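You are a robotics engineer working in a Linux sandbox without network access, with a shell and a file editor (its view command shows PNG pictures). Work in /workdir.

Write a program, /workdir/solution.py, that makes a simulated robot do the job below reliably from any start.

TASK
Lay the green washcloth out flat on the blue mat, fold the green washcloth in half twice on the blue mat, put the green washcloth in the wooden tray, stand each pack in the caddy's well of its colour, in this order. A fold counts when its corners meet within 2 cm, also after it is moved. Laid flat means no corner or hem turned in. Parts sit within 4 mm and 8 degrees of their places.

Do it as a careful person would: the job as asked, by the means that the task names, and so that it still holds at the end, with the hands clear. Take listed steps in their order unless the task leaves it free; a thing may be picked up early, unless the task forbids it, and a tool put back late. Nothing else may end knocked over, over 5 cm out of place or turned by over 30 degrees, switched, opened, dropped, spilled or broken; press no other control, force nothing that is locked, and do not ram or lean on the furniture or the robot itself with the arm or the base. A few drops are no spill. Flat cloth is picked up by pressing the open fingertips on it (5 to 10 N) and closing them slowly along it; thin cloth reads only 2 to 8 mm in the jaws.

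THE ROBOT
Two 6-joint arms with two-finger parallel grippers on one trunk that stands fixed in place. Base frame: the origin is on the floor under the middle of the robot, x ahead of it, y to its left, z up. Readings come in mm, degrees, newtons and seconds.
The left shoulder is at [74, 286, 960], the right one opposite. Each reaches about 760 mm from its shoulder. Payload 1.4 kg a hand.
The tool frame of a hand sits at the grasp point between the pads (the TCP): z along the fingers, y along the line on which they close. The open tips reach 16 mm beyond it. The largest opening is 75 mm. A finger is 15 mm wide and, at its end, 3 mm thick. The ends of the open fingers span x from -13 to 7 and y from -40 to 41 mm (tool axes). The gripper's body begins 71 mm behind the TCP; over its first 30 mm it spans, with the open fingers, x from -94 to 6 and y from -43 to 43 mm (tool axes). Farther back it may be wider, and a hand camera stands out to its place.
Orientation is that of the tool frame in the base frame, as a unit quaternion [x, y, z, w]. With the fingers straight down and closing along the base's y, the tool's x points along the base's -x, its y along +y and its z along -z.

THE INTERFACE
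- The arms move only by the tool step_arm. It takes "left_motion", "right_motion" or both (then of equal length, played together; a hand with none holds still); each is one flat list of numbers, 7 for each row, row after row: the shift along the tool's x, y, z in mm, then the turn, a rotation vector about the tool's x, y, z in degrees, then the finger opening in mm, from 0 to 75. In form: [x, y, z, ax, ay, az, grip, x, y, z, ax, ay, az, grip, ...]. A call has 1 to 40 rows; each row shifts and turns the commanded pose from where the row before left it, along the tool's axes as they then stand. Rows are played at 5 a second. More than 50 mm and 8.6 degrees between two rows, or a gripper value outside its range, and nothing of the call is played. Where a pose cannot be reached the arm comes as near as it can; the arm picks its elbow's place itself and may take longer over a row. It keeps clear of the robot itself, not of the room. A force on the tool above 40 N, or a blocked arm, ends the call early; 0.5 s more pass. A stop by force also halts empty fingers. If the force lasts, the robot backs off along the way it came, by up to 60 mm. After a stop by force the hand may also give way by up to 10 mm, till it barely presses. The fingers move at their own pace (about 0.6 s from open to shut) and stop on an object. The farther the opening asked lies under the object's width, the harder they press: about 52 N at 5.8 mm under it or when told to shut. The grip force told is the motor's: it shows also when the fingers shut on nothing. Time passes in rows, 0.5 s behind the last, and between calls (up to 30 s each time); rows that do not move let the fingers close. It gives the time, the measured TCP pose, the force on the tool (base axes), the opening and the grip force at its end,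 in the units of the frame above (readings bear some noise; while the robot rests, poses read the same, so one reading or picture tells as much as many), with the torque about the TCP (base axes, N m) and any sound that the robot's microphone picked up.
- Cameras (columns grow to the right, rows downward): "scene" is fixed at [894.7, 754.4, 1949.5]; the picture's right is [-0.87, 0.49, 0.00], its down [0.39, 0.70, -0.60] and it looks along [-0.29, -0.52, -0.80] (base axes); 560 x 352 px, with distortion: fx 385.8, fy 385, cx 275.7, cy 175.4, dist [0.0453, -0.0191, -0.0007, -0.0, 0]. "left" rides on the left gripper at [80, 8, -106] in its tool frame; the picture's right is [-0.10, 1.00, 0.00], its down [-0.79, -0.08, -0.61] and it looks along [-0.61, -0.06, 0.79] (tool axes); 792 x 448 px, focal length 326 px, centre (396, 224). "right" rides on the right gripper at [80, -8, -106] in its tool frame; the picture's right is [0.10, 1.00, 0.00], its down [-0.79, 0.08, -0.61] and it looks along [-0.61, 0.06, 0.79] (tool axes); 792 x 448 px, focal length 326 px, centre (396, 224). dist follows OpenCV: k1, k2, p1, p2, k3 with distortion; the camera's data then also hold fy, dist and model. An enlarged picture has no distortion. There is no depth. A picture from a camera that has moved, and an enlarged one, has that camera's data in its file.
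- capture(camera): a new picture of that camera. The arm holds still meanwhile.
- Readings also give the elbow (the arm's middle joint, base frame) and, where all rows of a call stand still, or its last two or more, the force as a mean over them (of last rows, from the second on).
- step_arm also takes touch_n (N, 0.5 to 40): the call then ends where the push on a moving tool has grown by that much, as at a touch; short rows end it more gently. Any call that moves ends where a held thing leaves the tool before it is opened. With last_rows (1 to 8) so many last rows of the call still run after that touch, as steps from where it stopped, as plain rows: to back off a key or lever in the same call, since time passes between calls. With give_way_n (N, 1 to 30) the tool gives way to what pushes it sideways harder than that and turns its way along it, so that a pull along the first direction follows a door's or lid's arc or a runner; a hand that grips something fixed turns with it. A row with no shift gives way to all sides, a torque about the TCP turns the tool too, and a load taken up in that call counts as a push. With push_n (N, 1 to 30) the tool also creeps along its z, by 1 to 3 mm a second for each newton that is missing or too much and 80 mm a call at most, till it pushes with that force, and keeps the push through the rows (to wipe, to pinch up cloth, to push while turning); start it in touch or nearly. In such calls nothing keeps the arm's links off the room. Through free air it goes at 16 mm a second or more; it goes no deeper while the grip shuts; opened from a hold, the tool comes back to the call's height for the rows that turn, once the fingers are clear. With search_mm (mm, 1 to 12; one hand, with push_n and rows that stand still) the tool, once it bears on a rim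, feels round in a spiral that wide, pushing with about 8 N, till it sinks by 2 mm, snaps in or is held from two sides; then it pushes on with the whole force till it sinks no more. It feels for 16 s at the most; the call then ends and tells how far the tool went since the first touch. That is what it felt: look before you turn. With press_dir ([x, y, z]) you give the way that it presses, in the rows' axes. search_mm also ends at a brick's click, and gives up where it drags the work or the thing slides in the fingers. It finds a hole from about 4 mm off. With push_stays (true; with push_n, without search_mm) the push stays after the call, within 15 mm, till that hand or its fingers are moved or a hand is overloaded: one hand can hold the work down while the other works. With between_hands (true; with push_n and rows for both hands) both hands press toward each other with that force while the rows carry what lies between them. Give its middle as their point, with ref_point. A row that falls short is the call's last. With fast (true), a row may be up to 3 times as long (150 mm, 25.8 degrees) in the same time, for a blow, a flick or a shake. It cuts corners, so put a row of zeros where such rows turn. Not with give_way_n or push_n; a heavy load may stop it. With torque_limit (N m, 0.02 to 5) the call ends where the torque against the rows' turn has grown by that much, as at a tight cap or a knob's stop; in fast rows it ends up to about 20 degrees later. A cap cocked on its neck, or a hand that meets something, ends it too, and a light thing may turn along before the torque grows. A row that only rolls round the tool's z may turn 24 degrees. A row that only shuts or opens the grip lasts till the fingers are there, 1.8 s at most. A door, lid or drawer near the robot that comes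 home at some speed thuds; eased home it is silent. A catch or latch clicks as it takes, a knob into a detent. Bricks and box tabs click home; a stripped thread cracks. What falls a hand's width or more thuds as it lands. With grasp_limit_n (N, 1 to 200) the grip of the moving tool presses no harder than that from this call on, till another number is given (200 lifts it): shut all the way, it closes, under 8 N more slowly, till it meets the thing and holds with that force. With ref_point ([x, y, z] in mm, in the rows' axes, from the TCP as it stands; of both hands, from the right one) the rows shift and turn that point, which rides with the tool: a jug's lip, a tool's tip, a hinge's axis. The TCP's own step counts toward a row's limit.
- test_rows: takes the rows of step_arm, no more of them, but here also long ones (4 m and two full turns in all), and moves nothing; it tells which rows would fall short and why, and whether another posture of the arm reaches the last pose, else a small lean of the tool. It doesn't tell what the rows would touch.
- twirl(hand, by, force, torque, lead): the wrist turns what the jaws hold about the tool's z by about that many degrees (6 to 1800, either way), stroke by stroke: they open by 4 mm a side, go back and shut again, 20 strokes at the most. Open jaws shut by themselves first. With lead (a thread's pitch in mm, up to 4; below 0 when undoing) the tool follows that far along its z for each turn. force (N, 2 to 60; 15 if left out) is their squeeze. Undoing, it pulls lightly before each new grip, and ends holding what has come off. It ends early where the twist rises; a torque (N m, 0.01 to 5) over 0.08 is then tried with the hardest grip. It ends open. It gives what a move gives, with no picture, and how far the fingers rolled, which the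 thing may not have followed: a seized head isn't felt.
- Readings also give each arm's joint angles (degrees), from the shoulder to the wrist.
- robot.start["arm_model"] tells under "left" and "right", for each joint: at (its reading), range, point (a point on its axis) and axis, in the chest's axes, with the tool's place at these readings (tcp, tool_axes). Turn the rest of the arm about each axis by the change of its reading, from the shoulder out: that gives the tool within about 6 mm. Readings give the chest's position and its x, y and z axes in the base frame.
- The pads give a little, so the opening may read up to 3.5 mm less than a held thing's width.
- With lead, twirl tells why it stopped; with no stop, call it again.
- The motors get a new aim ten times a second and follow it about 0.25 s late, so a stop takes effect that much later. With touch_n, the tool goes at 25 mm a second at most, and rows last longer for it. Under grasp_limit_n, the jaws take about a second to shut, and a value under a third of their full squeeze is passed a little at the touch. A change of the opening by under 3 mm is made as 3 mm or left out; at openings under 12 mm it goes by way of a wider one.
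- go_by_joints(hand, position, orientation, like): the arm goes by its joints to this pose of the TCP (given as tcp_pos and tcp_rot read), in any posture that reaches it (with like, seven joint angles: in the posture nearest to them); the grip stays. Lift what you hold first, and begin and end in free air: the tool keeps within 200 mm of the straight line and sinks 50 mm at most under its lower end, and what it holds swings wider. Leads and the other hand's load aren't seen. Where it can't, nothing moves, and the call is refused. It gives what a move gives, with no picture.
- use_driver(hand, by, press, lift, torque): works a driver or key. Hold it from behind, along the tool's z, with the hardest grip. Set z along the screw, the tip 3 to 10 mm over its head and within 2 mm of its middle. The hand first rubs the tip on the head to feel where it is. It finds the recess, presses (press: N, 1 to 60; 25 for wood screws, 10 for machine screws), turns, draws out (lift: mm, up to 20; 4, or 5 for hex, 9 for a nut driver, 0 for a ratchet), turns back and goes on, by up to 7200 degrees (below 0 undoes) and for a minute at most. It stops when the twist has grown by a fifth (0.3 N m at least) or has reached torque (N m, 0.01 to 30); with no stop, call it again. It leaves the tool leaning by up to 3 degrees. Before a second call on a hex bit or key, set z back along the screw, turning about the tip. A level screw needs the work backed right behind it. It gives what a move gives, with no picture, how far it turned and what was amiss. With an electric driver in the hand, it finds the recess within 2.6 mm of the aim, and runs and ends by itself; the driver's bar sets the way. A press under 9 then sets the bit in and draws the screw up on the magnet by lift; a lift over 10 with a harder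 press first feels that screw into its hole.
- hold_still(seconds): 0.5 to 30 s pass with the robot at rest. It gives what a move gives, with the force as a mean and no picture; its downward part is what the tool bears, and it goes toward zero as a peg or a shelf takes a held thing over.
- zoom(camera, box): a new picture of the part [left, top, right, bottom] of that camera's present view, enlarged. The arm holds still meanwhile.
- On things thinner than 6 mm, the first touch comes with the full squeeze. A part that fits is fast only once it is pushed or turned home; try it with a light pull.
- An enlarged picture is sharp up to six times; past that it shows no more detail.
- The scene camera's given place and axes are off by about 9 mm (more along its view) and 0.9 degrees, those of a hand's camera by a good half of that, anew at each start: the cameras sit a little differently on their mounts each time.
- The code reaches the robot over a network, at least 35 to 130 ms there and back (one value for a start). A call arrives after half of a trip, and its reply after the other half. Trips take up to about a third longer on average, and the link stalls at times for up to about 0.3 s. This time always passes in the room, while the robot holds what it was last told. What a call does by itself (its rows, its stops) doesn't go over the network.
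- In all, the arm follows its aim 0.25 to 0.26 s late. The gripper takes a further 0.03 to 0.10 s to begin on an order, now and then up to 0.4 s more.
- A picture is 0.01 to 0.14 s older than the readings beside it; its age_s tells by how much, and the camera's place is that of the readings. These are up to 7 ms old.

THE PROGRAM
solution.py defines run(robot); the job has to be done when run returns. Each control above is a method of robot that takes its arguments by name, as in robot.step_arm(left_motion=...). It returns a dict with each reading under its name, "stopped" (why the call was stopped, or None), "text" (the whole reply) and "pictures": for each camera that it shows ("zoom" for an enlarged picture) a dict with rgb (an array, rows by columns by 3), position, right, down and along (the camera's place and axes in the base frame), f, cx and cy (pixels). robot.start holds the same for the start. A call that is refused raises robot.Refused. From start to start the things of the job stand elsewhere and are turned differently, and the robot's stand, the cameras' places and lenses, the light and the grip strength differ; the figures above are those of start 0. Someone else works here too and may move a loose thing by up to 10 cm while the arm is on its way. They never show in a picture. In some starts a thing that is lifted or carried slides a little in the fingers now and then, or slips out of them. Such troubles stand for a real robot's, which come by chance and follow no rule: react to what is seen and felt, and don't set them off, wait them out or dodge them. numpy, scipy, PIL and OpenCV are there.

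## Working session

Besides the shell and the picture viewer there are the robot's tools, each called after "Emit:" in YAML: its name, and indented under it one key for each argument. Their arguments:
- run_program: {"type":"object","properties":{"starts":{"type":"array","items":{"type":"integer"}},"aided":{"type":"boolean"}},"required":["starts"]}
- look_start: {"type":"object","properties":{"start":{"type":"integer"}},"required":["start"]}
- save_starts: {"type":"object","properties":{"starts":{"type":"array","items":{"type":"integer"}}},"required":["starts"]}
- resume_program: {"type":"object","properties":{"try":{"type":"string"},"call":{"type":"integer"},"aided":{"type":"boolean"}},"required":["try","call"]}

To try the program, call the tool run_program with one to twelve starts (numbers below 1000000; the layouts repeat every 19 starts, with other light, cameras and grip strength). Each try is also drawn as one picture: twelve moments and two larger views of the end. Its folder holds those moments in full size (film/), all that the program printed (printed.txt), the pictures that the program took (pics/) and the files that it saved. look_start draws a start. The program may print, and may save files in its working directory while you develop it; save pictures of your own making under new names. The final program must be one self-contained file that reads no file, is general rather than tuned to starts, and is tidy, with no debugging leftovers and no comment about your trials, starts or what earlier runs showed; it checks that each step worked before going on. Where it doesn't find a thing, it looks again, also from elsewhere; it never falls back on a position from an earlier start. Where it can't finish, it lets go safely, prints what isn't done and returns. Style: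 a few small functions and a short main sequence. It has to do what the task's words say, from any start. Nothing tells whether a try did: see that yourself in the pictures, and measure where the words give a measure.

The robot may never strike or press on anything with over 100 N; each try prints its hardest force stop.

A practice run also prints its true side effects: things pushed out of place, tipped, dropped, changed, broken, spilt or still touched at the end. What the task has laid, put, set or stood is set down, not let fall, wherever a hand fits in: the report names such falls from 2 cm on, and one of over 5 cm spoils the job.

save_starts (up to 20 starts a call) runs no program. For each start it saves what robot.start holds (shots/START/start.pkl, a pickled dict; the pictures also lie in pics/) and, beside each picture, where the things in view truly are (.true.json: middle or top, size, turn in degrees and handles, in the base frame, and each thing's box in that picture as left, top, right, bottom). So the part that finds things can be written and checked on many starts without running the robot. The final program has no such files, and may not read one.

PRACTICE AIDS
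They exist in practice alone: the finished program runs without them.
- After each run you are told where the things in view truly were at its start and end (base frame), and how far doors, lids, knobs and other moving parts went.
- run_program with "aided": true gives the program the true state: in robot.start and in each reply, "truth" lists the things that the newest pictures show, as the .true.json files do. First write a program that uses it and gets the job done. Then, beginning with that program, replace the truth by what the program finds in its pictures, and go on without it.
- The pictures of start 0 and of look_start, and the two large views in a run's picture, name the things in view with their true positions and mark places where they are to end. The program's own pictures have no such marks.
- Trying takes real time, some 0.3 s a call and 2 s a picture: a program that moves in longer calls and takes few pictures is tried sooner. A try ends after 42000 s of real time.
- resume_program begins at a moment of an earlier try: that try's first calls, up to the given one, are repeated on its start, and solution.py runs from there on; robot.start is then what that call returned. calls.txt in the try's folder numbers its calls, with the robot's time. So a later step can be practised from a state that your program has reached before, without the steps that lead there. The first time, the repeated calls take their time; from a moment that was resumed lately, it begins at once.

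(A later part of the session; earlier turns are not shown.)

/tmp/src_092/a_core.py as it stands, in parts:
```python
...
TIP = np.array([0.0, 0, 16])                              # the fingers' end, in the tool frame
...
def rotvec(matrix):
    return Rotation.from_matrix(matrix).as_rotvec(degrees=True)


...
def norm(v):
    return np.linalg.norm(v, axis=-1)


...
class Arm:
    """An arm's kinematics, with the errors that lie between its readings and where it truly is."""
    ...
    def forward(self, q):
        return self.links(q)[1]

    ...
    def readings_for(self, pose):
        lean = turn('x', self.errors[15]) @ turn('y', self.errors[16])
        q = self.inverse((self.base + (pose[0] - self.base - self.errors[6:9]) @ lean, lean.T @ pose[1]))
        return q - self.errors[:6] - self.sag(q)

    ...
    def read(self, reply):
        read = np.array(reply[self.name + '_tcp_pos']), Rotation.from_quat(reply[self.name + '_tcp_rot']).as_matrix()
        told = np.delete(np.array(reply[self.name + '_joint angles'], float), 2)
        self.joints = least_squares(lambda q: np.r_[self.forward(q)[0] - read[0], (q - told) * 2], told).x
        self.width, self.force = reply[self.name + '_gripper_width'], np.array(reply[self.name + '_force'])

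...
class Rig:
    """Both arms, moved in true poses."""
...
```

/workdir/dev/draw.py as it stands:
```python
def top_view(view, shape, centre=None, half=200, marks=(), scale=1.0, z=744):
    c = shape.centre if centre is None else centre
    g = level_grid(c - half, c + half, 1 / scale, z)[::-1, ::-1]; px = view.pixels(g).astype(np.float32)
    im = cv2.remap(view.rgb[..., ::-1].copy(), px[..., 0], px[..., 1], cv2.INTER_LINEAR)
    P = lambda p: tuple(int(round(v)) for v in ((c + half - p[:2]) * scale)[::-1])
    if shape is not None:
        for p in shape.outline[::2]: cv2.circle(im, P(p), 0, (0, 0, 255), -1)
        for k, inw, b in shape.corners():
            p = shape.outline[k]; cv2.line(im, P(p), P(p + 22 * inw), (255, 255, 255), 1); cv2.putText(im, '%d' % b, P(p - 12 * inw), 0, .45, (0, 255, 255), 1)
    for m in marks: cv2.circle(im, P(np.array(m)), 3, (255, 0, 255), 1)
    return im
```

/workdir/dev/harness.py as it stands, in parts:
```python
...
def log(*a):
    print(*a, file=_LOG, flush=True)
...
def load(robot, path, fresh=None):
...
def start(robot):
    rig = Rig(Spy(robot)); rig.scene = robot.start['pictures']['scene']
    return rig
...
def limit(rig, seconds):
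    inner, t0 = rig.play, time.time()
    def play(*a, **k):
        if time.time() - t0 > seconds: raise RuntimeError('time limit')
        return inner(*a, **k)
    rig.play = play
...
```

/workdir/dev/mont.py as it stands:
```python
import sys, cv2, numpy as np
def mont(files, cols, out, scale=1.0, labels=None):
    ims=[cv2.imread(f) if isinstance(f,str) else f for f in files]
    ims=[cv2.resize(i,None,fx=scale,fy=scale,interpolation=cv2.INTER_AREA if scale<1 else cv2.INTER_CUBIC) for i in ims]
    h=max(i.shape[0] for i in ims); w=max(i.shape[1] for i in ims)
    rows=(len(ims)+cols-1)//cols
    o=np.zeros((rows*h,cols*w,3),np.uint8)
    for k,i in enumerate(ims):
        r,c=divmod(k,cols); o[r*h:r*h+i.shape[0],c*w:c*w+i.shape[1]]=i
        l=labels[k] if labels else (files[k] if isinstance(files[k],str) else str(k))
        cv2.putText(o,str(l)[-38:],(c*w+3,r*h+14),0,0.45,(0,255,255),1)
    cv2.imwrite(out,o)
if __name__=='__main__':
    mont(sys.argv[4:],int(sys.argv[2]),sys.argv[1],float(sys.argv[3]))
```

```bash
cd /workdir && n=$(grep -n "CHECKPOINT packs" runs/109_start31/log.txt | cut -d: -f1); tail -n +$n runs/109_start31/log.txt | grep -v "^  #" | cut -c1-170 | awk 'NR>22' | head -80; cat dev/e15.py dev/e47.py
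```

```text
HELD purple foot-well [-8.4 -0.6 -1.6] mid-well [-7.1 -1.2 -1.6] TRUE mid [-3.  -1.  -0.5] tilt 1.6 7 caddy [538.0, -360.0] -90.0
HELD purple foot-well [-2.8 -2.1 -4.9] mid-well [-2.3 -2.  -4.9] TRUE mid [ 3.  -2.  -1.5] tilt 0.6 6 caddy [538.0, -360.0] -90.0
HELD purple foot-well [-4.4  3.2 -2.5] mid-well [-3.6  3.2 -2.5] TRUE mid [ 2.  -1.  -1.5] tilt 1.0 7 caddy [538.0, -360.0] -90.0
HELD purple foot-well [-3.9 -1.9 -4.5] mid-well [-2.9 -2.3 -4.5] TRUE mid [ 2.  -1.  -1.5] tilt 1.1 7 caddy [538.0, -360.0] -90.0
HELD purple foot-well [-11.3   7.2   0.2] mid-well [-9.9  6.7  0.2] TRUE mid [-5.   5.   0.5] tilt 1.6 8 caddy [538.0, -360.0] -90.0
HELD purple foot-well [-10.5   6.1  -2.7] mid-well [-9.3  5.1 -2.7] TRUE mid [-5.   4.   0.5] tilt 1.7 7 caddy [538.0, -360.0] -90.0
HELD purple foot-well [-10.8   4.   -3.8] mid-well [-9.8  3.6 -3.9] TRUE mid [-5.   1.  -0.5] tilt 1.2 7 caddy [538.0, -360.0] -90.0
move_pack ((yellow teal purple orange green red) purple 49.00 ([398.6, -412.1, 814.0] R(-18,21)) ([580.2, -424.7, 819.0] R(-13,21))) -> False
STOCK [('yellow', '[339.1, -338.9, 740.0]', ''), ('teal', '[298.9, -414.3, 740.0]', ''), ('purple', '[364.7, -42.9, 740.0]', ''), ('orange', '[369.3, -526.2, 740.0]', '')
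  wells ['[578.4, -297.3]', '[579.7, -361.4]', '[580.3, -425.7]', '[510.8, -297.5]', '[511.6, -362.2]', '[511.3, -425.2]'] wall -536.0
watch_well ((yellow teal purple orange green red) purple) -> None
HELD purple foot-well [-12.1   1.7   6.8] mid-well [-12.6   4.5   6.7] TRUE mid [-9.   1.   7.5] tilt 3.2 3 caddy [538.0, -360.0] -90.0
HELD purple foot-well [-11.8   3.6   1.1] mid-well [-10.3   3.1   1.1] TRUE mid [-7.   0.   0.5] tilt 1.7 7 caddy [538.0, -360.0] -90.0
HELD purple foot-well [-9.6  1.8 -4.1] mid-well [-8.2  1.4 -4.1] TRUE mid [-5.  -2.   0.5] tilt 1.5 6 caddy [538.0, -360.0] -90.0
HELD purple foot-well [-10.1   1.3  -1.4] mid-well [-8.6  1.1 -1.4] TRUE mid [-5.  -2.   0.5] tilt 1.7 6 caddy [538.0, -360.0] -90.0
HELD purple foot-well [-11.9   1.9  -0.9] mid-well [-10.2   1.7  -0.9] TRUE mid [-7.  -2.   0.5] tilt 1.9 7 caddy [538.0, -360.0] -90.0
HELD purple foot-well [-11.9   1.9  -0.9] mid-well [-10.4   1.7  -0.9] TRUE mid [-7.  -2.   0.5] tilt 1.7 6 caddy [538.0, -360.0] -90.0
HELD purple foot-well [-11.8   1.9  -0.8] mid-well [-10.3   1.7  -0.8] TRUE mid [-7.  -2.   0.5] tilt 1.7 7 caddy [538.0, -360.0] -90.0
HELD purple foot-well [-11.2   2.5  -0.9] mid-well [-9.5  2.1 -1. ] TRUE mid [-6.  -1.   0.5] tilt 2.0 7 caddy [538.0, -360.0] -90.0
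HELD purple foot-well [-11.2   2.4   0.6] mid-well [-9.5  2.   0.5] TRUE mid [-6.  -1.   0.5] tilt 2.0 7 caddy [538.0, -360.0] -90.0
HELD purple foot-well [-11.2   2.5  -0.7] mid-well [-9.5  2.2 -0.7] TRUE mid [-6.  -1.   0.5] tilt 1.8 7 caddy [538.0, -360.0] -90.0
HELD purple foot-well [-12.8   7.4  -2.1] mid-well [-11.2   6.2  -2.1] TRUE mid [-8.   3.   0.5] tilt 2.1 7 caddy [538.0, -360.0] -90.0
HELD purple foot-well [-13.1   4.8  -2.5] mid-well [-11.5   4.4  -2.5] TRUE mid [-8.   1.   0.5] tilt 1.8 7 caddy [538.0, -360.0] -90.0
HELD purple foot-well [-12.6   4.2  -0. ] mid-well [-11.    3.9  -0.1] TRUE mid [-8.   1.   0.5] tilt 1.8 7 caddy [538.0, -360.0] -90.0
HELD purple foot-well [-11.9   3.6  -1. ] mid-well [-10.1   3.4  -1. ] TRUE mid [-7.   0.   0.5] tilt 1.9 7 caddy [538.0, -360.0] -90.0
HELD purple foot-well [-11.7   3.3  -0.8] mid-well [-10.2   3.1  -0.8] TRUE mid [-7.   0.   0.5] tilt 1.7 7 caddy [538.0, -360.0] -90.0
HELD purple foot-well [-11.9   3.8  -0.3] mid-well [-10.1   3.5  -0.3] TRUE mid [-7.   0.   0.5] tilt 1.9 7 caddy [538.0, -360.0] -90.0
HELD purple foot-well [-9.6  2.9 -0.7] mid-well [-8.5  2.6 -0.7] TRUE mid [-5.  -1.   0.5] tilt 1.3 7 caddy [538.0, -360.0] -90.0
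HELD purple foot-well [-9.3  1.8 -0.6] mid-well [-8.1  1.4 -0.6] TRUE mid [-5.  -2.   0.5] tilt 1.3 7 caddy [538.0, -360.0] -90.0
HELD purple foot-well [-9.4  1.6 -0.3] mid-well [-8.1  1.3 -0.3] TRUE mid [-5.  -2.   0.5] tilt 1.4 7 caddy [538.0, -360.0] -90.0
HELD purple foot-well [-9.9 -1.8 -0.4] mid-well [-8.4 -1.5 -0.4] TRUE mid [-5.  -5.  -0.5] tilt 1.7 7 caddy [538.0, -360.0] -90.0
HELD purple foot-well [-9.5 -2.  -3. ] mid-well [-8.  -1.9 -3. ] TRUE mid [-5.  -5.  -0.5] tilt 1.6 7 caddy [538.0, -360.0] -90.0
HELD purple foot-well [-9.5 -1.2 -0.3] mid-well [-8.  -1.  -0.3] TRUE mid [-5.  -4.  -0.5] tilt 1.7 6 caddy [538.0, -360.0] -90.0
HELD purple foot-well [-11.4   8.1   1.1] mid-well [-10.2   7.3   1.1] TRUE mid [-7.   3.   0.5] tilt 1.6 7 caddy [538.0, -360.0] -90.0
HELD purple foot-well [-11.1   4.1  -0.2] mid-well [-10.1   3.5  -0.2] TRUE mid [-7.   0.   0.5] tilt 1.2 7 caddy [538.0, -360.0] -90.0
HELD purple foot-well [-11.5   3.6  -0.5] mid-well [-10.5   3.3  -0.5] TRUE mid [-7.   0.   0.5] tilt 1.2 6 caddy [538.0, -360.0] -90.0
move_pack ((yellow teal purple orange green red) purple 49.00 ([364.7, -42.9, 814.0] R(40,21)) ([580.3, -425.7, 819.0] R(-44,21))) -> False
STOCK [('yellow', '[339.8, -338.8, 740.0]', ''), ('teal', '[298.6, -414.1, 740.0]', ''), ('purple', '[364.9, -40.4, 740.0]', ''), ('orange', '[371.5, -525.6, 740.0]', '')
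  wells ['[578.8, -297.3]', '[579.9, -361.3]', '[580.3, -425.6]', '[511.2, -297.3]', '[511.8, -362.0]', '[511.3, -425.0]'] wall -536.0
watch_well ((yellow teal purple orange green red) purple) -> None
HELD purple foot-well [-11.6  -5.9   6. ] mid-well [-9.4 -1.8  5.8] TRUE mid [-9.   0.   8.5] tilt 5.1 2 caddy [538.0, -360.0] -90.0
HELD purple foot-well [-12.2   9.9  -2.7] mid-well [-12.1   3.6  -3.1] TRUE mid [-10.    4.    0.5] tilt 7.0 5 caddy [538.0, -360.0] -90.0
HELD purple foot-well [-10.6   6.8   0.1] mid-well [-9.   5.8  0.1] TRUE mid [-7.   6.   0.5] tilt 2.1 4 caddy [538.0, -360.0] -90.0
HELD purple foot-well [-7.2  2.2 -1.5] mid-well [-6.3  1.7 -1.5] TRUE mid [-5.   3.  -0.5] tilt 1.2 3 caddy [538.0, -360.0] -90.0
HELD purple foot-well [-8.7  2.4 -4.2] mid-well [-7.5  1.9 -4.2] TRUE mid [-6.   3.  -0.5] tilt 1.4 4 caddy [538.0, -360.0] -90.0
HELD purple foot-well [-9.6  1.8 -4.4] mid-well [-8.1  1.4 -4.4] TRUE mid [-7.   2.  -0.5] tilt 1.7 4 caddy [538.0, -360.0] -90.0
HELD purple foot-well [-14.    1.8  -0.5] mid-well [-12.1   1.3  -0.5] TRUE mid [-10.    2.    0.5] tilt 2.2 4 caddy [538.0, -360.0] -90.0
HELD purple foot-well [ 0.2 -3.5 -6.3] mid-well [ 1.  -3.7 -6.3] TRUE mid [  3.1   1.7 -11.5] tilt 0.9 3 caddy [536.0, -360.0] -91.0
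HELD purple foot-well [ -1.8   5.1 -11.3] mid-well [ -7.   -0.  -11.8] TRUE mid [  4.4   3.  -13.5] tilt 8.0 4 caddy [528.0, -355.0] -93.0
HELD purple foot-well [ -6.5   3.3 -12.3] mid-well [ -5.2   3.1 -12.3] TRUE mid [  9.7   5.2 -16.5] tilt 1.5 13 caddy [521.0, -353.0] -95.0
move_pack ((yellow teal purple orange green red) purple 49.00 ([364.9, -40.4, 814.0] R(40,21)) ([580.3, -425.6, 819.0] R(16,21))) -> True
watch_well ((yellow teal purple orange green red) teal) -> None
HELD teal foot-well [-7.6  3.1 12.4] mid-well [-5.7  2.9 12.4] TRUE mid [-5.9  3.4 13. ] tilt 2.3 2 caddy [521.0, -353.0] -95.0
HELD teal foot-well [-12.2   4.2   0.1] mid-well [-10.5   4.    0.1] TRUE mid [-10.9   2.4   0. ] tilt 2.0 2 caddy [521.0, -353.0] -95.0
HELD teal foot-well [-8.3  4.6 -4.9] mid-well [-7.1  4.3 -4.9] TRUE mid [-7.9 -0.6  0. ] tilt 1.5 1 caddy [521.0, -353.0] -95.0
Traceback (most recent call last):
  File "<string>", line 18, in run
  File "solution.py", line 2147, in stand_packs
    watching = move_pack(rig, packs, *move)
  File "solution.py", line 2252, in g
    r = f(*a, **k); log(name, _brief([x for x in a if _brief(x).strip('(). ')]), '->', _brief(r)); return r
  File "solution.py", line 2087, in move_pack
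    done = into_well(rig, packs, pack, hold, release[1])
  File "solution.py", line 2056, in into_well
    rig.settle([arm], 1.0, 2)
    ~~~~~~~~~~^^^^^^^^^^^^^^^
  File "solution.py", line 404, in settle
    self.play(rows)
    ~~~~~~~~~^^^^^^
  File "solution.py", line 2302, in play
    if time.time() - t0 > seconds: raise RuntimeError('time limit')
                                   ^^^^^^^^^^^^^^^^^^^^^^^^^^^^^^^^
RuntimeError: time limit

trace('grasp_pack','into_well','next_move')
NAMES=dict(yellow='baby shampoo bottle',teal='hair rinse bottle',purple='curl spray can',orange='hair butter jar',green='scalp oil bottle',red='hair foam bottle')
WELLS=dict(yellow=(39,64),teal=(39,0),purple=(39,-64),orange=(-28.5,64),green=(-28.5,0),red=(-28.5,-64))
_ts=take_stock
def take_stock(rig,packs):
    _ts(rig,packs); log('STOCK',[(p.name,_brief(p.foot),_brief(p.axis) if not p.stands else '') for p in packs]); log('  wells',[_brief(p.well) for p in packs],'wall',rig.wall.centre[1]+1000-rig.mat[1])
    rig.stocks=getattr(rig,'stocks',0)+1
    if rig.stocks>8: raise GiveUp('enough')
_sh=sight_held; DUMP=[]
def sight_held(rig,packs,pack,hold):
    looks=[]; lk=rig.look
    def look(*a): looks.append(lk(*a)); looks[-1].raw=dump_view(looks[-1]); return looks[-1]
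    rig.look=look; wells={p.name:p.well.copy() for p in packs}; h=_sh(rig,packs,pack,hold); del rig.look
    T=rig.robot.truth; p,R=rig.right.pose; f=p+R@h[0]; a=R@h[1]
    if NAMES[pack.name] in T:
        t=T[NAMES[pack.name]]; c=T['white hair wash caddy']; w=np.array(c['centre'][:2])+turn('z',c['yaw']+90)[:2,:2]@WELLS[pack.name]
        log('HELD',pack.name,'foot-well',(f-at(pack.well,770)).round(1),'mid-well',(f+a*pack.height/2-at(pack.well,770+pack.height/2)).round(1),'TRUE mid',(np.array(t['centre'])-at(w,770+pack.height/2)).round(1),'tilt %.1f'%np.degrees(np.arccos(a[2])),t['tilt'],'caddy',c['centre'][:2],c['yaw'])
        DUMP.append(dict(views=[v.raw for v in looks],pack=pack.name,hold=hold,pose=(p,R),wells=wells,true=np.array(t['centre'])-at(w,770+pack.height/2),tilt=t['tilt'],errors={a.name:a.errors for a in rig.arms})); pickle.dump(DUMP,open('held.pkl','wb'))
    return h
def run(robot):
    rig=start(robot)
    try:
        views=calibrate(rig); find_wall(rig,views); log('MAT',rig.mat,'wall',rig.wall.centre[1]+1000-rig.mat[1])
        rig.off=rig.mat[:2]-np.array(rig.robot.truth['blue mat']['top'][:2]); save(rig,'cal')
        stand_packs(rig); rig.swing({rig.right:parked(rig.right)}); print('done')
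    except Exception:
        log(traceback.format_exc()); print('EXC')
# packs only, from any moment (calibrates anew)
def anew(robot):
    s=Spy(robot); s.start=dict(robot.start); s.start['pictures']={c:s.capture(camera=c)['pictures'][c] for c in ('scene','left','right')}
    rig=Rig(s); limit(rig,900)
    for a in rig.arms: a.stopped=True
    return rig
exec(open('/workdir/dev/e15.py').read().replace("trace('grasp_pack','into_well','next_move')","trace('move_pack','push_clear','grasp_pack')").replace("; pickle.dump(DUMP,open('held.pkl','wb'))","; DUMP.clear()").replace("rig=start(robot)","rig=anew(robot)"))
```

```bash
cd /workdir && sed -n 1,45p src/a_core.py && cat > dev/e56.py <<'EOF'
# packs only, settle diagnostics
exec(open('/workdir/dev/e47.py').read())
_settle=Rig.settle
def settle(rig,arms,*a):
    inner=rig.play
    def show(tag):
        for arm in arms:
            if arm is rig.right: log('   ',tag,'tip',(arm.tip-arm.aim[0]-arm.aim[1]@TIP).round(1),'miss',*['%.2f'%x for x in arm.readings_for(arm.aim)-arm.joints],'sent-q',*['%.2f'%x for x in arm.sent-arm.joints],'way',arm.way.round(0),'droop',*['%.2f'%x for x in arm.droop],'q',arm.joints.round(0))
    def play(*b,**k):
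        r=inner(*b,**k); show('then'); return r
    show('SETTLE'); rig.play=play
    try: return _settle(rig,arms,*a)
    finally: rig.play=inner
Rig.settle=settle
_anew=anew
def anew(robot):
    rig=start(robot); limit(rig,LIMIT); return rig
LIMIT=330
EOF
dev/build.sh dev/e56.py
```

```text
"""Flatten, fold and put away a washcloth, then stand six packs in the wells of their colour.

Lengths are in mm and angles in degrees. A pose is a pair (position, rotation matrix) in the base frame.
"""
import itertools

import cv2
import numpy as np
from scipy.ndimage import map_coordinates, minimum_filter1d
from scipy.optimize import least_squares
from scipy.spatial import cKDTree
from scipy.spatial.transform import Rotation

# ---------------------------------------------------------------- the robot and the things

JOINT_RANGE = np.array([[-148, 173], [-88, 118], [28, 175], [-88, 88], [2, 178], [-118, 118]], float)
UPPER_ARM, FOREARM, WRIST, HAND = 264.0, np.array([-60.0, 0, 245]), 74.0, np.array([44.0, 0, 166.3])
JOINT_LAG = np.array([0.26, 0.8, 0.7, 0.5, 0.4, 0.43])    # how far friction keeps a joint behind its aim
JOINT_PLAY = np.array([0.07, 0.0, 0.04, 0.0, 0.05, 0.0])
# An arm's errors: joint zeros (6), base shift (3), camera shift (3), camera turn (3), base lean (2).
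USUAL_ERRORS = np.array([0, 0.9, -0.3] + [0] * 13 + [-0.8])
ERROR_SPREAD = np.array([0.4, 0.6, 0.6, 3, 3, 3, 10, 7, 8, 4, 4, 5, 0.5, 0.5, 0.5, 0.3, 0.3])
TIP = np.array([0.0, 0, 16])                              # the fingers' end, in the tool frame
TABLE = 740.0
MAT_TOP, MAT_SIZE = TABLE + 1, np.array([416.0, 376.0])
UP = np.array([0, 0, 1.0])
PICTURE = np.array([792, 448])


class GiveUp(Exception):
    """A step could not be done."""


# ---------------------------------------------------------------- geometry

def turn(axis, degrees):
    c, s = np.cos(np.radians(degrees)), np.sin(np.radians(degrees))
    return np.array({'x': [[1, 0, 0], [0, c, -s], [0, s, c]],
                     'y': [[c, 0, s], [0, 1, 0], [-s, 0, c]],
                     'z': [[c, -s, 0], [s, c, 0], [0, 0, 1]]}[axis])


def facing(yaw, tilt=0.0):
    """The hand with level jaws, its fingers leaning by tilt from straight down toward the heading yaw."""
    return turn('z', yaw) @ turn('y', 180 - tilt)
built
```

Emit:
run_program:
  starts: [31]
  aided: true

```text
start 31: the program ran to its end; ended at 355 s after 229 calls; force stops 0; side effects: none; picture: runs/110_start31/film.png
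truly, at the start (base frame, mm): green washcloth middle [384.0, 308.0, 757.0], its own corners [[472.0, 336.0, 752.0], [465.0, 249.0, 743.0], [446.0, 216.0, 756.0], [267.0, 372.0, 749.0]], 40% lying open; blue mat top [478.0, -50.0, 741.0], turned -90.0 degrees; towel basket top [685.0, 274.0, 745.0], turned -113.0 degrees; baby shampoo bottle middle [338.0, -337.0, 795.0], turned -120.0 degrees; hair rinse bottle middle [298.0, -413.0, 790.0], turned 119.0 degrees; curl spray can middle [398.0, -412.0, 792.0], turned -117.0 degrees; hair butter jar middle [367.0, -525.0, 767.0], turned 151.0 degrees; scalp oil bottle middle [333.0, -276.0, 775.0], turned 106.0 degrees; hair foam bottle middle [527.0, -518.0, 782.0], turned 109.0 degrees; white hair wash caddy middle [538.0, -360.0, 755.0], turned -90.0 degrees
truly, at the end (base frame, mm): green washcloth middle [384.0, 308.0, 757.0], its own corners [[472.0, 336.0, 752.0], [465.0, 249.0, 743.0], [446.0, 216.0, 756.0], [267.0, 372.0, 749.0]], 40% lying open; blue mat top [478.0, -50.0, 741.0], turned -90.0 degrees; towel basket top [685.0, 274.0, 745.0], turned -113.0 degrees; baby shampoo bottle middle [579.0, -297.0, 800.0], turned -112.0 degrees; hair rinse bottle middle [577.0, -359.0, 795.0], turned 137.0 degrees; curl spray can middle [579.0, -424.0, 797.0], turned -112.0 degrees; hair butter jar middle [509.0, -297.0, 772.0], turned -158.0 degrees; scalp oil bottle middle [509.0, -360.0, 780.0], turned 94.0 degrees; hair foam bottle middle [509.0, -423.0, 787.0], turned 119.0 degrees; white hair wash caddy middle [538.0, -360.0, 755.0], turned -90.0 degrees; yellow toddler t-shirt middle [497.0, 592.0, 760.0], its own corners (two of the hem, then the upper outer ends) [[452.0, 613.0, 741.0], [484.0, 609.0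, 742.0], [435.0, 622.0, 743.0], [527.0, 538.0, 741.0]], the middle of its top edge [504.0, 661.0, 742.0], 28% lying open
done
```

```bash
cd /workdir && grep -n "stop\|short\|go_by" runs/109_start31/log.txt | cut -c1-330 | head; python3 - <<'EOF'
exec(open('/workdir/dev/lib.py').read())
for run in sorted(glob.glob('runs/109*')):
    out=[]
    for f in sorted(glob.glob(run+'/ck_*.pkl'),key=lambda f:pickle.load(open(f,'rb'))['n']):
        d=pickle.load(open(f,'rb')); s=''
        for a in d['arms']:
            A=Arm(a['name']); (p0,R0),(p1,R1)=A.forward(a['sent']),A.forward(a['joints']); s+=' %.0f/%.1f'%(norm(p0-p1),norm(rotvec(R0.T@R1)))
        out.append('%d:%s'%(d['n'],s))
    print(run[5:],' | '.join(out))
EOF
grep "SETTLE" runs/110_start31/log.txt | head -4
```

```text
172:  #133 t=245.4 rt=15.8 step_arm 13  l:[429.2, 57.4, 770.7] F[0.3, 0.9, 2.0] w5.7 stopped in row 9 (left hand): the held thing left the tool; the commanded pose is now the measured one
192:  #148 t=278.4 rt=0.5 go_by_joints  {'hand': 'left', 'position': [310.39972331143434, 169.5467527359951, 875.5992067868873], 'orientation': [0.07008953366951111, 0.9974439920684502, 0.0010372481800256558, -0.013851500740234331]}
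500:  #367 t=709.6 rt=21.5 step_arm 13  l:[404.7, 101.6, 756.1] F[-0.2, -0.6, 0.7] w51.1 stopped in row 4 (left hand): the held thing left the tool; the commanded pose is now the measured one
509:  #373 t=718.2 rt=3.7 go_by_joints  {'hand': 'left', 'position': [423.88456980478617, 53.40522314005605, 967.7454540569249], 'orientation': [0.5670293204935468, 0.8117980059933739, -0.09832359230499846, 0.09896574337642838]}
109_start31 35: 1/0.6 1/0.4 | 82: 2/0.6 3/0.5 | 112: 3/0.7 4/0.3 | 288: 5/0.7 10/2.1 | 318: 4/0.2 10/2.4 | 332: 3/0.4 9/1.8 | 356: 5/0.5 9/2.0 | 384: 3/0.5 8/1.3
109_start32 35: 1/0.4 4/0.6 | 77: 2/0.2 3/0.3 | 106: 2/0.4 4/0.4 | 133: 2/0.3 4/0.3 | 160: 2/0.2 4/0.3
109_start33 35: 2/0.2 3/0.4 | 81: 3/0.2 2/0.3 | 116: 2/0.7 3/0.3 | 142: 3/0.1 2/0.4 | 169: 3/0.3 2/0.5
109_start34 37: 1/0.3 1/0.1 | 82: 1/0.4 4/0.9 | 113: 1/0.3 2/0.4 | 138: 2/0.4 2/0.5 | 215: 6/0.9 1/0.1 | 265: 6/1.1 3/0.3 | 451: 0/0.4 3/0.3
109_start35 35: 3/0.2 1/0.1 | 81: 2/0.5 4/0.6 | 108: 2/0.3 3/0.1 | 139: 2/0.3 4/0.3 | 165: 4/0.4 3/0.1
109_start36 35: 2/0.3 2/0.3 | 84: 2/0.4 1/0.3 | 113: 2/0.6 2/0.3 | 126: 2/0.1 3/0.4 | 152: 3/0.5 3/0.4 | 180: 0/0.2 3/0.2
109_start37 37: 1/0.2 3/0.3 | 109: 3/0.5 2/0.5 | 138: 4/0.2 1/0.3 | 154: 4/0.2 1/0.4 | 183: 3/0.4 1/0.3 | 210: 4/0.1 1/0.3
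109_start40 35: 4/0.3 3/0.3 | 82: 2/0.4 4/0.5 | 119: 3/0.3 4/0.3 | 145: 1/0.3 2/0.1 | 173: 4/0.5 1/0.2
    SETTLE tip [-1.2  2.3 -1.7] miss -0.13 -0.01 -0.46 0.34 0.20 -0.18 sent-q -0.20 -0.01 -0.46 0.31 0.15 -0.18 way [-1. -1.  1. -1. -1. -1.] droop 0.00 0.00 0.00 0.00 0.00 0.00 q [-19.  19. 124.  15.  90.  -2.]
    SETTLE tip [-3.3  1.2 -6.5] miss -0.11 -0.23 -0.92 0.29 -0.13 -0.43 sent-q -0.04 -0.23 -0.90 0.26 -0.08 -0.43 way [ 1.  1.  1. -1.  1.  1.] droop 0.00 0.00 0.00 0.00 0.00 0.00 q [-14.  53.  54.  50.  90.  -2.]
    SETTLE tip [-1.7  1.1 -2.5] miss -0.11 0.14 -0.80 0.41 -0.20 0.13 sent-q -0.17 -0.08 -1.41 0.63 -0.24 -0.07 way [-0. -1.  1. -1.  0. -1.] droop -0.03 -0.22 -0.62 0.25 -0.07 -0.21 q [-14.  52.  59.  46.  90.  -3.]
    SETTLE tip [-0.1  1.4 -0.4] miss -0.12 -0.11 0.04 -0.14 0.14 -0.07 sent-q -0.19 -0.11 0.04 -0.16 0.09 -0.07 way [-1. -1.  1. -1. -1. -1.] droop 0.00 0.00 0.00 0.00 0.00 0.00 q [-26.   2. 146.  10.  90.  -3.]
```

```bash
cd /workdir && grep -o "#[0-9]* .*step_arm.* r:\[[-0-9., ]*\]" runs/109_start31/log.txt | sed 's/t=.*r:/r:/' | awk -F'[][, ]+' '$4<-330 && $5>950' | head -20; sed -n 158,200p runs/109_start31/log.txt | cut -c1-200
```

```text
#1 r:[303.6, -380.2, 1004.9]
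#18 r:[303.4, -380.0, 1004.6]
#33 r:[302.8, -379.1, 1004.6]
#34 r:[298.5, -383.3, 1002.6]
#37 r:[298.2, -383.3, 1002.2]
#54 r:[297.7, -382.3, 1001.0]
#58 r:[298.7, -382.6, 1002.0]
#76 r:[298.2, -381.8, 1003.6]
#80 r:[297.9, -381.8, 1004.5]
#109 r:[297.0, -380.4, 1000.5]
#114 r:[296.9, -380.4, 1000.6]
#149 r:[301.4, -384.6, 999.2]
#153 r:[300.9, -384.2, 999.7]
#169 r:[299.2, -381.2, 996.6]
#173 r:[299.3, -381.6, 996.2]
#189 r:[299.2, -382.3, 1000.0]
#193 r:[297.8, -381.8, 999.7]
#210 r:[296.2, -379.4, 996.6]
#228 r:[299.4, -379.8, 998.9]
#232 r:[298.4, -380.5, 1000.0]
  #121 t=218.9 rt=4.3 step_arm 4  l:[430.3, 59.4, 768.4] F[0.1, 0.7, 5.1] w30.2 r:[423.8, -148.1, 763.5] F[0.0, 0.0, 3.7] w29.4
  #122 t=219.6 rt=2.9 step_arm 1  l:[429.9, 59.2, 768.0] F[0.2, 1.2, 5.5] w30.2 r:[423.7, -148.0, 762.7] F[-0.5, -0.5, 5.6] w29.4
  #123 t=220.5 rt=3.1 step_arm 1  l:[430.1, 59.4, 767.6] F[-1.1, 0.5, 7.0] w30.2 r:[423.6, -147.7, 762.3] F[0.6, -0.1, 6.8] w29.4
  #124 t=225.3 rt=22.9 step_arm 13  l:[429.8, 52.3, 767.1] F[-1.6, 0.4, 7.2] w6.1 r:[423.6, -145.5, 761.8] F[-0.5, 0.1, 8.0] w3.6
  #125 t=226.4 rt=6.1 step_arm 3  l:[432.1, 44.6, 783.3] F[-2.1, 1.6, 0.1] w5.9 r:[423.5, -143.6, 770.1] F[-0.3, 0.2, -1.0] w3.6
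pinch ({left:([430.4, 56.9] R(-11,0)) right:([424.9, -152.9] R(9,0))} None 3) -> True
PINCH [('l', 30, 5.9), ('r', 30, 3.6)]
  #126 t=233.2 rt=19.7 step_arm 5  l:[433.8, 45.2, 784.1] F[0.3, -0.1, 0.5] w25.5
  #127 t=235.0 rt=6.5 step_arm 6  l:[429.2, 51.3, 855.0] F[-0.9, 1.0, -0.6] w25.5
  #128 t=236.8 rt=5.3 step_arm 6  l:[428.1, 59.5, 788.1] F[-0.1, -0.4, -0.2] w25.5
  #129 t=238.2 rt=5.1 step_arm 4  l:[428.7, 62.3, 786.0] F[-1.8, -0.3, 0.0] w25.5
  #130 t=240.0 rt=6.9 step_arm 4  l:[431.1, 61.4, 768.5] F[0.5, 0.2, 5.0] w24.5
  #131 t=240.8 rt=3.3 step_arm 1  l:[431.3, 61.3, 768.1] F[-1.1, 0.2, 5.9] w24.5
  #132 t=241.6 rt=2.9 step_arm 1  l:[431.0, 60.9, 767.7] F[-1.0, -0.4, 7.7] w24.5
  #133 t=245.4 rt=15.8 step_arm 13  l:[429.2, 57.4, 770.7] F[0.3, 0.9, 2.0] w5.7 stopped in row 9 (left hand): the held thing left the tool; the commanded pose is now the measured one
  #134 t=246.7 rt=5.3 step_arm 3  l:[429.7, 57.9, 770.7] F[-0.2, 0.7, 1.6] w2.5
  #135 t=247.5 rt=3.6 step_arm 1  l:[429.8, 56.9, 772.1] F[-1.8, 2.3, 2.1] w2.5
pinch ({left:([430.4, 56.9] R(-11,0))} None 3) -> True
PINCH [('l', 25, 2.5)]
pinch_top ({left:([430.4, 56.9] R(-11,0)) right:([424.9, -152.9] R(9,0))}) -> True
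  #136 t=251.3 rt=16.3 step_arm 16  l:[370.1, 115.0, 1024.5] F[-0.8, 0.2, -0.5] w2.5 r:[370.4, -96.4, 1026.9] F[-0.4, -0.4, 0.2] w3.6
  #137 t=252.6 rt=5.2 step_arm 4  l:[370.5, 119.0, 1020.7] F[1.0, -1.4, 0.4] w2.5 r:[370.0, -99.7, 1023.7] F[0.1, 1.4, 0.7] w3.6
  #138 t=254.0 rt=4.8 step_arm 4  l:[371.0, 121.8, 1022.5] F[-0.5, -1.6, -0.9] w2.5 r:[371.4, -102.2, 1027.9] F[0.1, 2.2, 0.1] w3.6
  #139 t=255.4 rt=6.1 step_arm 4  l:[371.2, 124.8, 1022.6] F[-0.1, -3.5, -1.0] w2.5 r:[371.0, -104.5, 1026.0] F[-1.2, 2.9, -0.1] w3.6
  #140 t=256.7 rt=8.7 step_arm 4  l:[372.5, 124.8, 1022.7] F[0.8, -4.8, -0.5] w2.5 r:[373.5, -107.2, 1027.7] F[0.4, 3.6, 0.0] w3.6
  #141 t=258.1 rt=8.8 step_arm 4  l:[373.7, 127.4, 1023.2] F[0.2, -5.2, 0.2] w2.5 r:[375.3, -108.1, 1027.0] F[-0.5, 6.4, 0.8] w3.6
  #142 t=265.0 rt=39.8 step_arm 31  l:[333.4, 124.9, 1029.6] F[1.6, -5.3, 1.2] w2.5 r:[335.3, -107.5, 1034.1] F[2.3, 4.1, 1.2] w3.6
  #143 t=269.3 rt=25.6 step_arm 18  l:[586.4, 133.7, 960.7] F[0.3, -2.6, -0.1] w2.5 r:[586.8, -99.3, 968.4] F[-0.5, 2.2, -0.6] w3.6
  #144 t=273.7 rt=27.2 step_arm 19  l:[308.9, 131.0, 765.4] F[0.1, -3.7, 4.5] w2.5 r:[305.1, -90.4, 766.9] F[0.4, 3.3, 1.3] w3.6
  #145 t=275.3 rt=11.5 step_arm 5  l:[309.1, 165.0, 763.4] F[1.2, -0.3, -0.2] w40.5 r:[304.1, -121.2, 763.4] F[0.5, 1.5, 0.5] w40.5
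  #146 t=277.4 rt=4.1 step_arm 8  l:[306.9, 168.7, 865.9] F[-0.3, -0.6, -1.1] w40.5 r:[305.3, -128.2, 867.4] F[-0.4, -0.4, -1.2] w40.3
spread_out (1 261.61 True) -> True
stretch ({left:([430.4, 56.9] R(-11,0)) right:([424.9, -152.9] R(9,0))}) -> True
  #147 t=277.4 rt=0.7 capture  {'camera': 'scene'}
  #148 t=278.4 rt=0.5 go_by_joints  {'hand': 'left', 'position': [310.39972331143434, 169.5467527359951, 875.5992067868873], 'orientation': [0.07008953366951111, 0.9974439920684502, 0.0010372481800256
  #149 t=281.8 rt=2.0 step_arm 14  l:[292.1, 22.3, 976.5] F[0.0, 0.9, 0.2] w0.0 r:[301.4, -384.6, 999.2] F[0.9, -1.0, 0.6] w40.3
  #150 t=281.8 rt=0.6 capture  {'camera': 'left'}
  #151 t=284.4 rt=1.4 step_arm 5  l:[291.6, 22.4, 976.7] F[0.0, 0.3, -0.5] w75.0
  #152 t=284.4 rt=0.6 capture  {'camera': 'left'}
  #153 t=292.5 rt=4.6 step_arm 36  l:[322.9, 81.8, 930.6] F[1.1, -0.8, -0.3] w0.0 r:[300.9, -384.2, 999.7] F[-0.9, -0.9, 0.1] w40.3
  #154 t=292.5 rt=0.8 capture  {'camera': 'left'}
SEE 6 S([381.4, -16.5] [196.5, 267.3] yaw -7.9 a 0.77 u 0) views 3 lack 10.5 fill 0.945 [[486, 103], [455, -155], [329, -137], [362, 119]] [744.0, 744.0, 744.0, 750.0] 0.75 spread 289
  #155 t=298.9 rt=3.5 step_arm 28  l:[472.5, 99.3, 835.1] F[-0.3, 0.5, 0.5] w47.7 r:[441.6, -134.9, 826.1] F[-0.8, -0.8, -1.1] w48.3
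```

```bash
cd /workdir && grep -o "#[0-9]* .*step_arm.* r:\[[-0-9., ]*\]" runs/109_start31/log.txt | sed 's/t=.*r:/r:/' | awk -F'[][, ]+' '$4<-330 && $5>950' | sed -n 21,34p; grep -n "^SEE 1[0-2]" runs/109_start31/log.txt | cut -c1-40; awk '/^SEE 10 /,/^SEE 11 /' runs/109_start31/log.txt | cut -c1-220; sed -n 1,3p runs/109_start31/calls.txt | cut -c1-200
```

```text
#263 r:[296.8, -381.5, 998.3]
#267 r:[296.1, -381.1, 998.8]
#284 r:[293.9, -380.0, 994.6]
#315 r:[294.6, -379.0, 995.2]
#327 r:[295.4, -379.3, 995.6]
#331 r:[295.1, -379.7, 995.4]
#350 r:[295.1, -379.8, 995.1]
#357 r:[295.5, -379.8, 995.3]
#381 r:[296.9, -379.9, 996.2]
#386 r:[272.6, -443.7, 1010.7]
#392 r:[426.1, -425.5, 995.4]
#558 r:[271.5, -442.9, 1010.5]
#560 r:[426.6, -425.4, 999.3]
#726 r:[271.3, -441.9, 1012.8]
306:SEE 10 S([397.6, -17.0] [236.6, 260.
349:SEE 11 S([377.5, -8.3] [209.2, 265.5
375:SEE 12 S([413.2, -31.3] [261.6, 260.
SEE 10 S([397.6, -17.0] [236.6, 260.1] yaw 1.1 a 0.90 u 0) views 3 lack 9.3 fill 0.939 [[504, 115], [510, -145], [304, -143], [305, 101]] [744.0, 744.0, 744.0, 747.0] 0.86 spread 326
  #234 t=465.8 rt=3.0 step_arm 26  l:[482.5, 97.6, 827.6] F[2.8, -1.4, -0.4] w30.0 r:[481.2, -108.7, 825.1] F[0.3, 0.3, 1.0] w30.4
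  #235 t=467.4 rt=0.8 step_arm 5  l:[481.2, 95.4, 783.6] F[1.4, 0.1, 1.0] w30.0 r:[477.9, -109.2, 775.2] F[-2.7, -0.6, -0.3] w30.4
  #236 t=468.8 rt=0.8 step_arm 4  l:[480.8, 94.7, 784.5] F[1.0, -0.1, 0.1] w30.0 r:[481.0, -112.0, 777.5] F[-0.5, -0.5, -0.2] w30.4
  #237 t=470.2 rt=2.2 step_arm 4  l:[480.7, 93.6, 761.4] F[-0.4, -0.2, 2.9] w30.0 r:[484.4, -111.1, 760.3] F[-0.2, 0.5, 4.6] w30.4
  #238 t=470.9 rt=2.0 step_arm 1  l:[480.6, 93.6, 761.2] F[0.2, 0.5, 3.8] w30.0 r:[484.3, -111.0, 760.2] F[-2.0, 0.1, 4.8] w30.4
  #239 t=471.7 rt=2.4 step_arm 1  l:[480.6, 93.5, 760.9] F[0.2, 1.1, 4.4] w30.0 r:[484.1, -110.7, 759.9] F[-2.8, -0.3, 5.3] w30.4
  #240 t=472.4 rt=1.9 step_arm 1  l:[480.7, 93.6, 760.5] F[-1.0, 1.4, 6.3] w30.0 r:[484.4, -111.0, 759.7] F[-0.1, 0.9, 7.0] w30.4
  #241 t=481.9 rt=32.7 step_arm 13  l:[482.9, 87.1, 760.4] F[-1.3, 0.7, 5.7] w1.7 r:[484.6, -108.8, 759.4] F[-1.6, -0.2, 7.5] w3.6
  #242 t=483.8 rt=4.8 step_arm 4  l:[482.5, 87.3, 772.6] F[-1.4, 0.6, -0.4] w0.0 r:[478.9, -107.8, 763.1] F[1.5, 0.6, 0.1] w3.6
pinch ({left:([483.5, 88.4] R(-9,3)) right:([488.9, -117.3] R(11,0))} None 3) -> False
PINCH [('l', 30, 0.0), ('r', 30, 3.6)]
  #243 t=485.6 rt=5.6 step_arm 5  l:[483.9, 86.0, 776.1] F[1.0, -1.5, -1.1] w35.0
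  #244 t=487.5 rt=6.4 step_arm 7  l:[481.1, 90.6, 859.6] F[1.1, 0.4, -0.3] w35.0
  #245 t=489.3 rt=5.8 step_arm 6  l:[480.4, 93.9, 788.0] F[-3.5, 1.5, 0.7] w35.0
  #246 t=490.6 rt=4.2 step_arm 4  l:[480.9, 93.9, 783.1] F[-3.1, 0.7, 0.0] w35.0
  #247 t=492.0 rt=3.5 step_arm 4  l:[480.7, 94.2, 760.5] F[-1.1, 0.6, 4.9] w35.0
  #248 t=492.8 rt=2.1 step_arm 1  l:[480.4, 93.8, 760.3] F[-0.5, 0.5, 5.2] w35.0
  #249 t=493.5 rt=2.1 step_arm 1  l:[480.4, 93.9, 760.1] F[0.8, 0.0, 6.5] w35.0
  #250 t=502.7 rt=22.9 step_arm 13  l:[480.1, 87.7, 760.0] F[0.9, -0.4, 6.3] w3.8
  #251 t=503.8 rt=3.5 step_arm 3  l:[480.4, 86.5, 770.2] F[-1.6, 0.2, -1.1] w3.8
pinch ({left:([483.5, 88.4] R(-9,3))} None 3) -> True
PINCH [('l', 35, 3.8)]
pinch_top ({left:([483.5, 88.4] R(-9,3)) right:([488.9, -117.3] R(11,0))}) -> True
  #252 t=507.8 rt=11.2 step_arm 17  l:[370.2, 109.7, 1026.1] F[0.7, -1.3, 0.0] w3.6 r:[369.3, -90.0, 1024.2] F[0.9, 1.3, -0.1] w3.4
  #253 t=509.2 rt=4.3 step_arm 4  l:[369.7, 113.5, 1025.5] F[-0.4, -1.6, -0.6] w3.6 r:[368.1, -92.4, 1026.0] F[1.3, 3.4, 1.2] w3.4
  #254 t=510.6 rt=3.8 step_arm 4  l:[370.4, 115.2, 1029.0] F[0.4, -3.1, 0.1] w3.6 r:[369.5, -94.4, 1027.4] F[1.4, 3.3, 1.1] w3.4
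  #255 t=511.9 rt=3.9 step_arm 4  l:[372.6, 116.9, 1027.0] F[-0.7, -3.9, -0.4] w3.6 r:[369.6, -95.9, 1027.7] F[-1.8, 4.1, -1.0] w3.4
  #256 t=513.3 rt=4.0 step_arm 4  l:[373.9, 118.0, 1026.5] F[0.6, -5.7, 0.3] w3.6 r:[372.2, -97.6, 1028.8] F[1.3, 7.0, 0.2] w3.4
  #257 t=520.2 rt=22.9 step_arm 31  l:[334.4, 116.9, 1031.0] F[0.3, -4.5, -0.4] w3.6 r:[331.5, -95.7, 1032.5] F[1.3, 4.7, 0.8] w3.4
  #258 t=524.5 rt=12.5 step_arm 18  l:[586.4, 114.8, 952.0] F[1.9, -4.0, -0.5] w3.6 r:[584.4, -100.9, 960.7] F[-0.1, 3.6, -0.3] w3.4
  #259 t=528.9 rt=14.3 step_arm 19  l:[307.3, 116.1, 765.0] F[-0.3, -2.2, 1.1] w3.6 r:[303.3, -87.0, 769.6] F[1.2, 2.6, 0.5] w3.4
  #260 t=530.5 rt=3.9 step_arm 5  l:[309.1, 144.8, 768.7] F[1.1, -0.9, -0.3] w40.3 r:[302.4, -115.7, 764.6] F[0.4, 1.9, 1.1] w39.7
  #261 t=532.6 rt=2.8 step_arm 8  l:[306.3, 147.6, 867.8] F[-0.7, -0.7, -1.2] w40.3 r:[300.6, -126.2, 866.0] F[-0.6, -0.2, -0.7] w39.9
spread_out (1 240.26 True) -> True
stretch ({left:([483.5, 88.4] R(-9,3)) right:([488.9, -117.3] R(11,0))}) -> True
  #262 t=532.6 rt=0.4 capture  {'camera': 'scene'}
  #263 t=536.2 rt=1.4 step_arm 14  l:[289.3, 30.0, 976.0] F[0.7, 0.2, 0.3] w0.0 r:[296.8, -381.5, 998.3] F[0.8, -0.9, 0.3] w39.9
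  #264 t=536.2 rt=0.4 capture  {'camera': 'left'}
  #265 t=538.6 rt=0.9 step_arm 5  l:[289.5, 29.2, 976.4] F[-0.7, -0.2, -0.1] w75.0
  #266 t=538.6 rt=0.4 capture  {'camera': 'left'}
  #267 t=546.7 rt=3.4 step_arm 36  l:[417.5, 39.4, 937.1] F[0.7, 0.7, 0.9] w0.0 r:[296.1, -381.1, 998.8] F[0.5, -0.1, 1.0] w39.9
  #268 t=546.7 rt=0.4 capture  {'camera': 'left'}
SEE 11 S([377.5, -8.3] [209.2, 265.5] yaw 4.1 a 0.80 u 0) views 3 lack 10.8 fill 0.930 [[330, 109], [329, -145], [485, -129], [463, 126]] [751.0, 750.0, 747.0, 753.0] 0.79 spread 302
1 3.0 s step_arm
2 4.7 s step_arm
3 9.0 s step_arm
```

```bash
cd /workdir && awk '/^SEE 11 /,/^SEE 12 /' runs/109_start31/log.txt | grep "#" | cut -c1-150; grep -h -A12 "^ *#3[4-7] " runs/109_start31/log.txt | head -0; ls runs/109_start31 | head -30 | tr '\n' ' '
```

```text
  #269 t=553.3 rt=2.8 step_arm 29  l:[451.9, 126.6, 830.8] F[-1.4, 0.5, -0.7] w47.7 r:[461.9, -109.7, 823.3] F[-1.9, -1.0, 0.2] w47.9
  #270 t=553.3 rt=0.4 capture  {'camera': 'left'}
  #271 t=553.3 rt=0.3 capture  {'camera': 'right'}
  #272 t=555.1 rt=0.8 step_arm 5  l:[454.8, 122.1, 783.2] F[-1.4, 0.2, -0.1] w47.7 r:[459.9, -112.8, 775.1] F[1.0, 0.2, 0.4] w47.9
  #273 t=556.5 rt=0.6 step_arm 4  l:[456.4, 120.3, 784.0] F[-1.3, 0.1, 0.0] w47.7 r:[461.7, -116.5, 775.1] F[0.0, 1.2, -0.1] w47.9
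  #274 t=558.0 rt=2.2 step_arm 5  l:[458.3, 116.7, 760.7] F[-0.2, 1.8, 4.1] w47.7 r:[467.5, -113.8, 759.7] F[0.9, -0.3, 5.6] w47.9
  #275 t=558.8 rt=1.8 step_arm 1  l:[458.3, 116.5, 760.3] F[0.1, 0.5, 4.8] w47.7 r:[467.4, -113.6, 759.3] F[0.0, -0.3, 6.4] w47.9
  #276 t=559.6 rt=2.0 step_arm 1  l:[458.2, 116.6, 760.0] F[-0.9, 1.2, 7.3] w47.5 r:[467.2, -113.3, 759.1] F[0.4, -0.7, 8.2] w47.9
  #277 t=562.7 rt=10.2 step_arm 13  l:[463.0, 96.6, 760.2] F[-2.3, 1.7, 5.6] w2.7 r:[468.7, -89.5, 760.4] F[-1.0, -1.9, 4.9] w4.0
  #278 t=564.1 rt=3.4 step_arm 4  l:[461.3, 94.6, 768.9] F[-1.0, 0.8, 0.0] w2.5 r:[461.5, -86.8, 763.5] F[2.6, 1.2, 0.7] w4.0
  #279 t=570.3 rt=16.0 step_arm 28  l:[242.3, 83.5, 1019.3] F[0.5, 0.2, -0.5] w2.5 r:[237.4, -111.8, 1019.8] F[0.1, 0.7, -0.5] w4.0
  #280 t=574.3 rt=7.9 step_arm 17  l:[526.3, 81.8, 763.8] F[-2.4, 0.7, 0.4] w2.5 r:[519.1, -116.0, 762.4] F[-2.9, -1.2, 2.2] w4.0
  #281 t=576.2 rt=3.0 step_arm 5  l:[525.1, 100.1, 763.9] F[-0.2, -0.8, -1.1] w39.5 r:[518.9, -129.2, 761.9] F[2.1, 1.1, 1.9] w39.5
  #282 t=578.3 rt=1.8 step_arm 8  l:[523.4, 102.7, 864.5] F[-2.4, 0.3, -1.7] w39.5 r:[516.6, -135.9, 861.0] F[-2.5, -0.1, 0.1] w39.5
  #283 t=578.3 rt=0.4 capture  {'camera': 'scene'}
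  #284 t=582.1 rt=1.5 step_arm 15  l:[327.0, 71.6, 955.5] F[0.4, -0.6, 0.8] w0.0 r:[293.9, -380.0, 994.6] F[-0.3, 0.2, 0.2] w39.5
  #285 t=582.1 rt=0.4 capture  {'camera': 'left'}
  #286 t=584.6 rt=0.9 step_arm 5  l:[326.8, 72.6, 954.9] F[-0.6, 0.1, -0.5] w75.0
  #287 t=584.6 rt=0.4 capture  {'camera': 'left'}
calls.txt ck_fold_again1.pkl ck_fold_again2.pkl ck_fold_once1.pkl ck_fold_once2.pkl ck_into_tray1.pkl ck_lay_flat1.pkl ck_lay_flat2.pkl ck_packs.pkl film film.png log.txt pics printed.txt sh_01.pkl sh_02.pkl sh_03.pkl sh_04.pkl sh_05.pkl sh_06.pkl sh_07.pkl sh_08.pkl sh_09.pkl sh_10.pkl sh_11.pkl sh_12.pkl sh_13.pkl sh_14.pkl sh_15.pkl sh_16.pkl 
```

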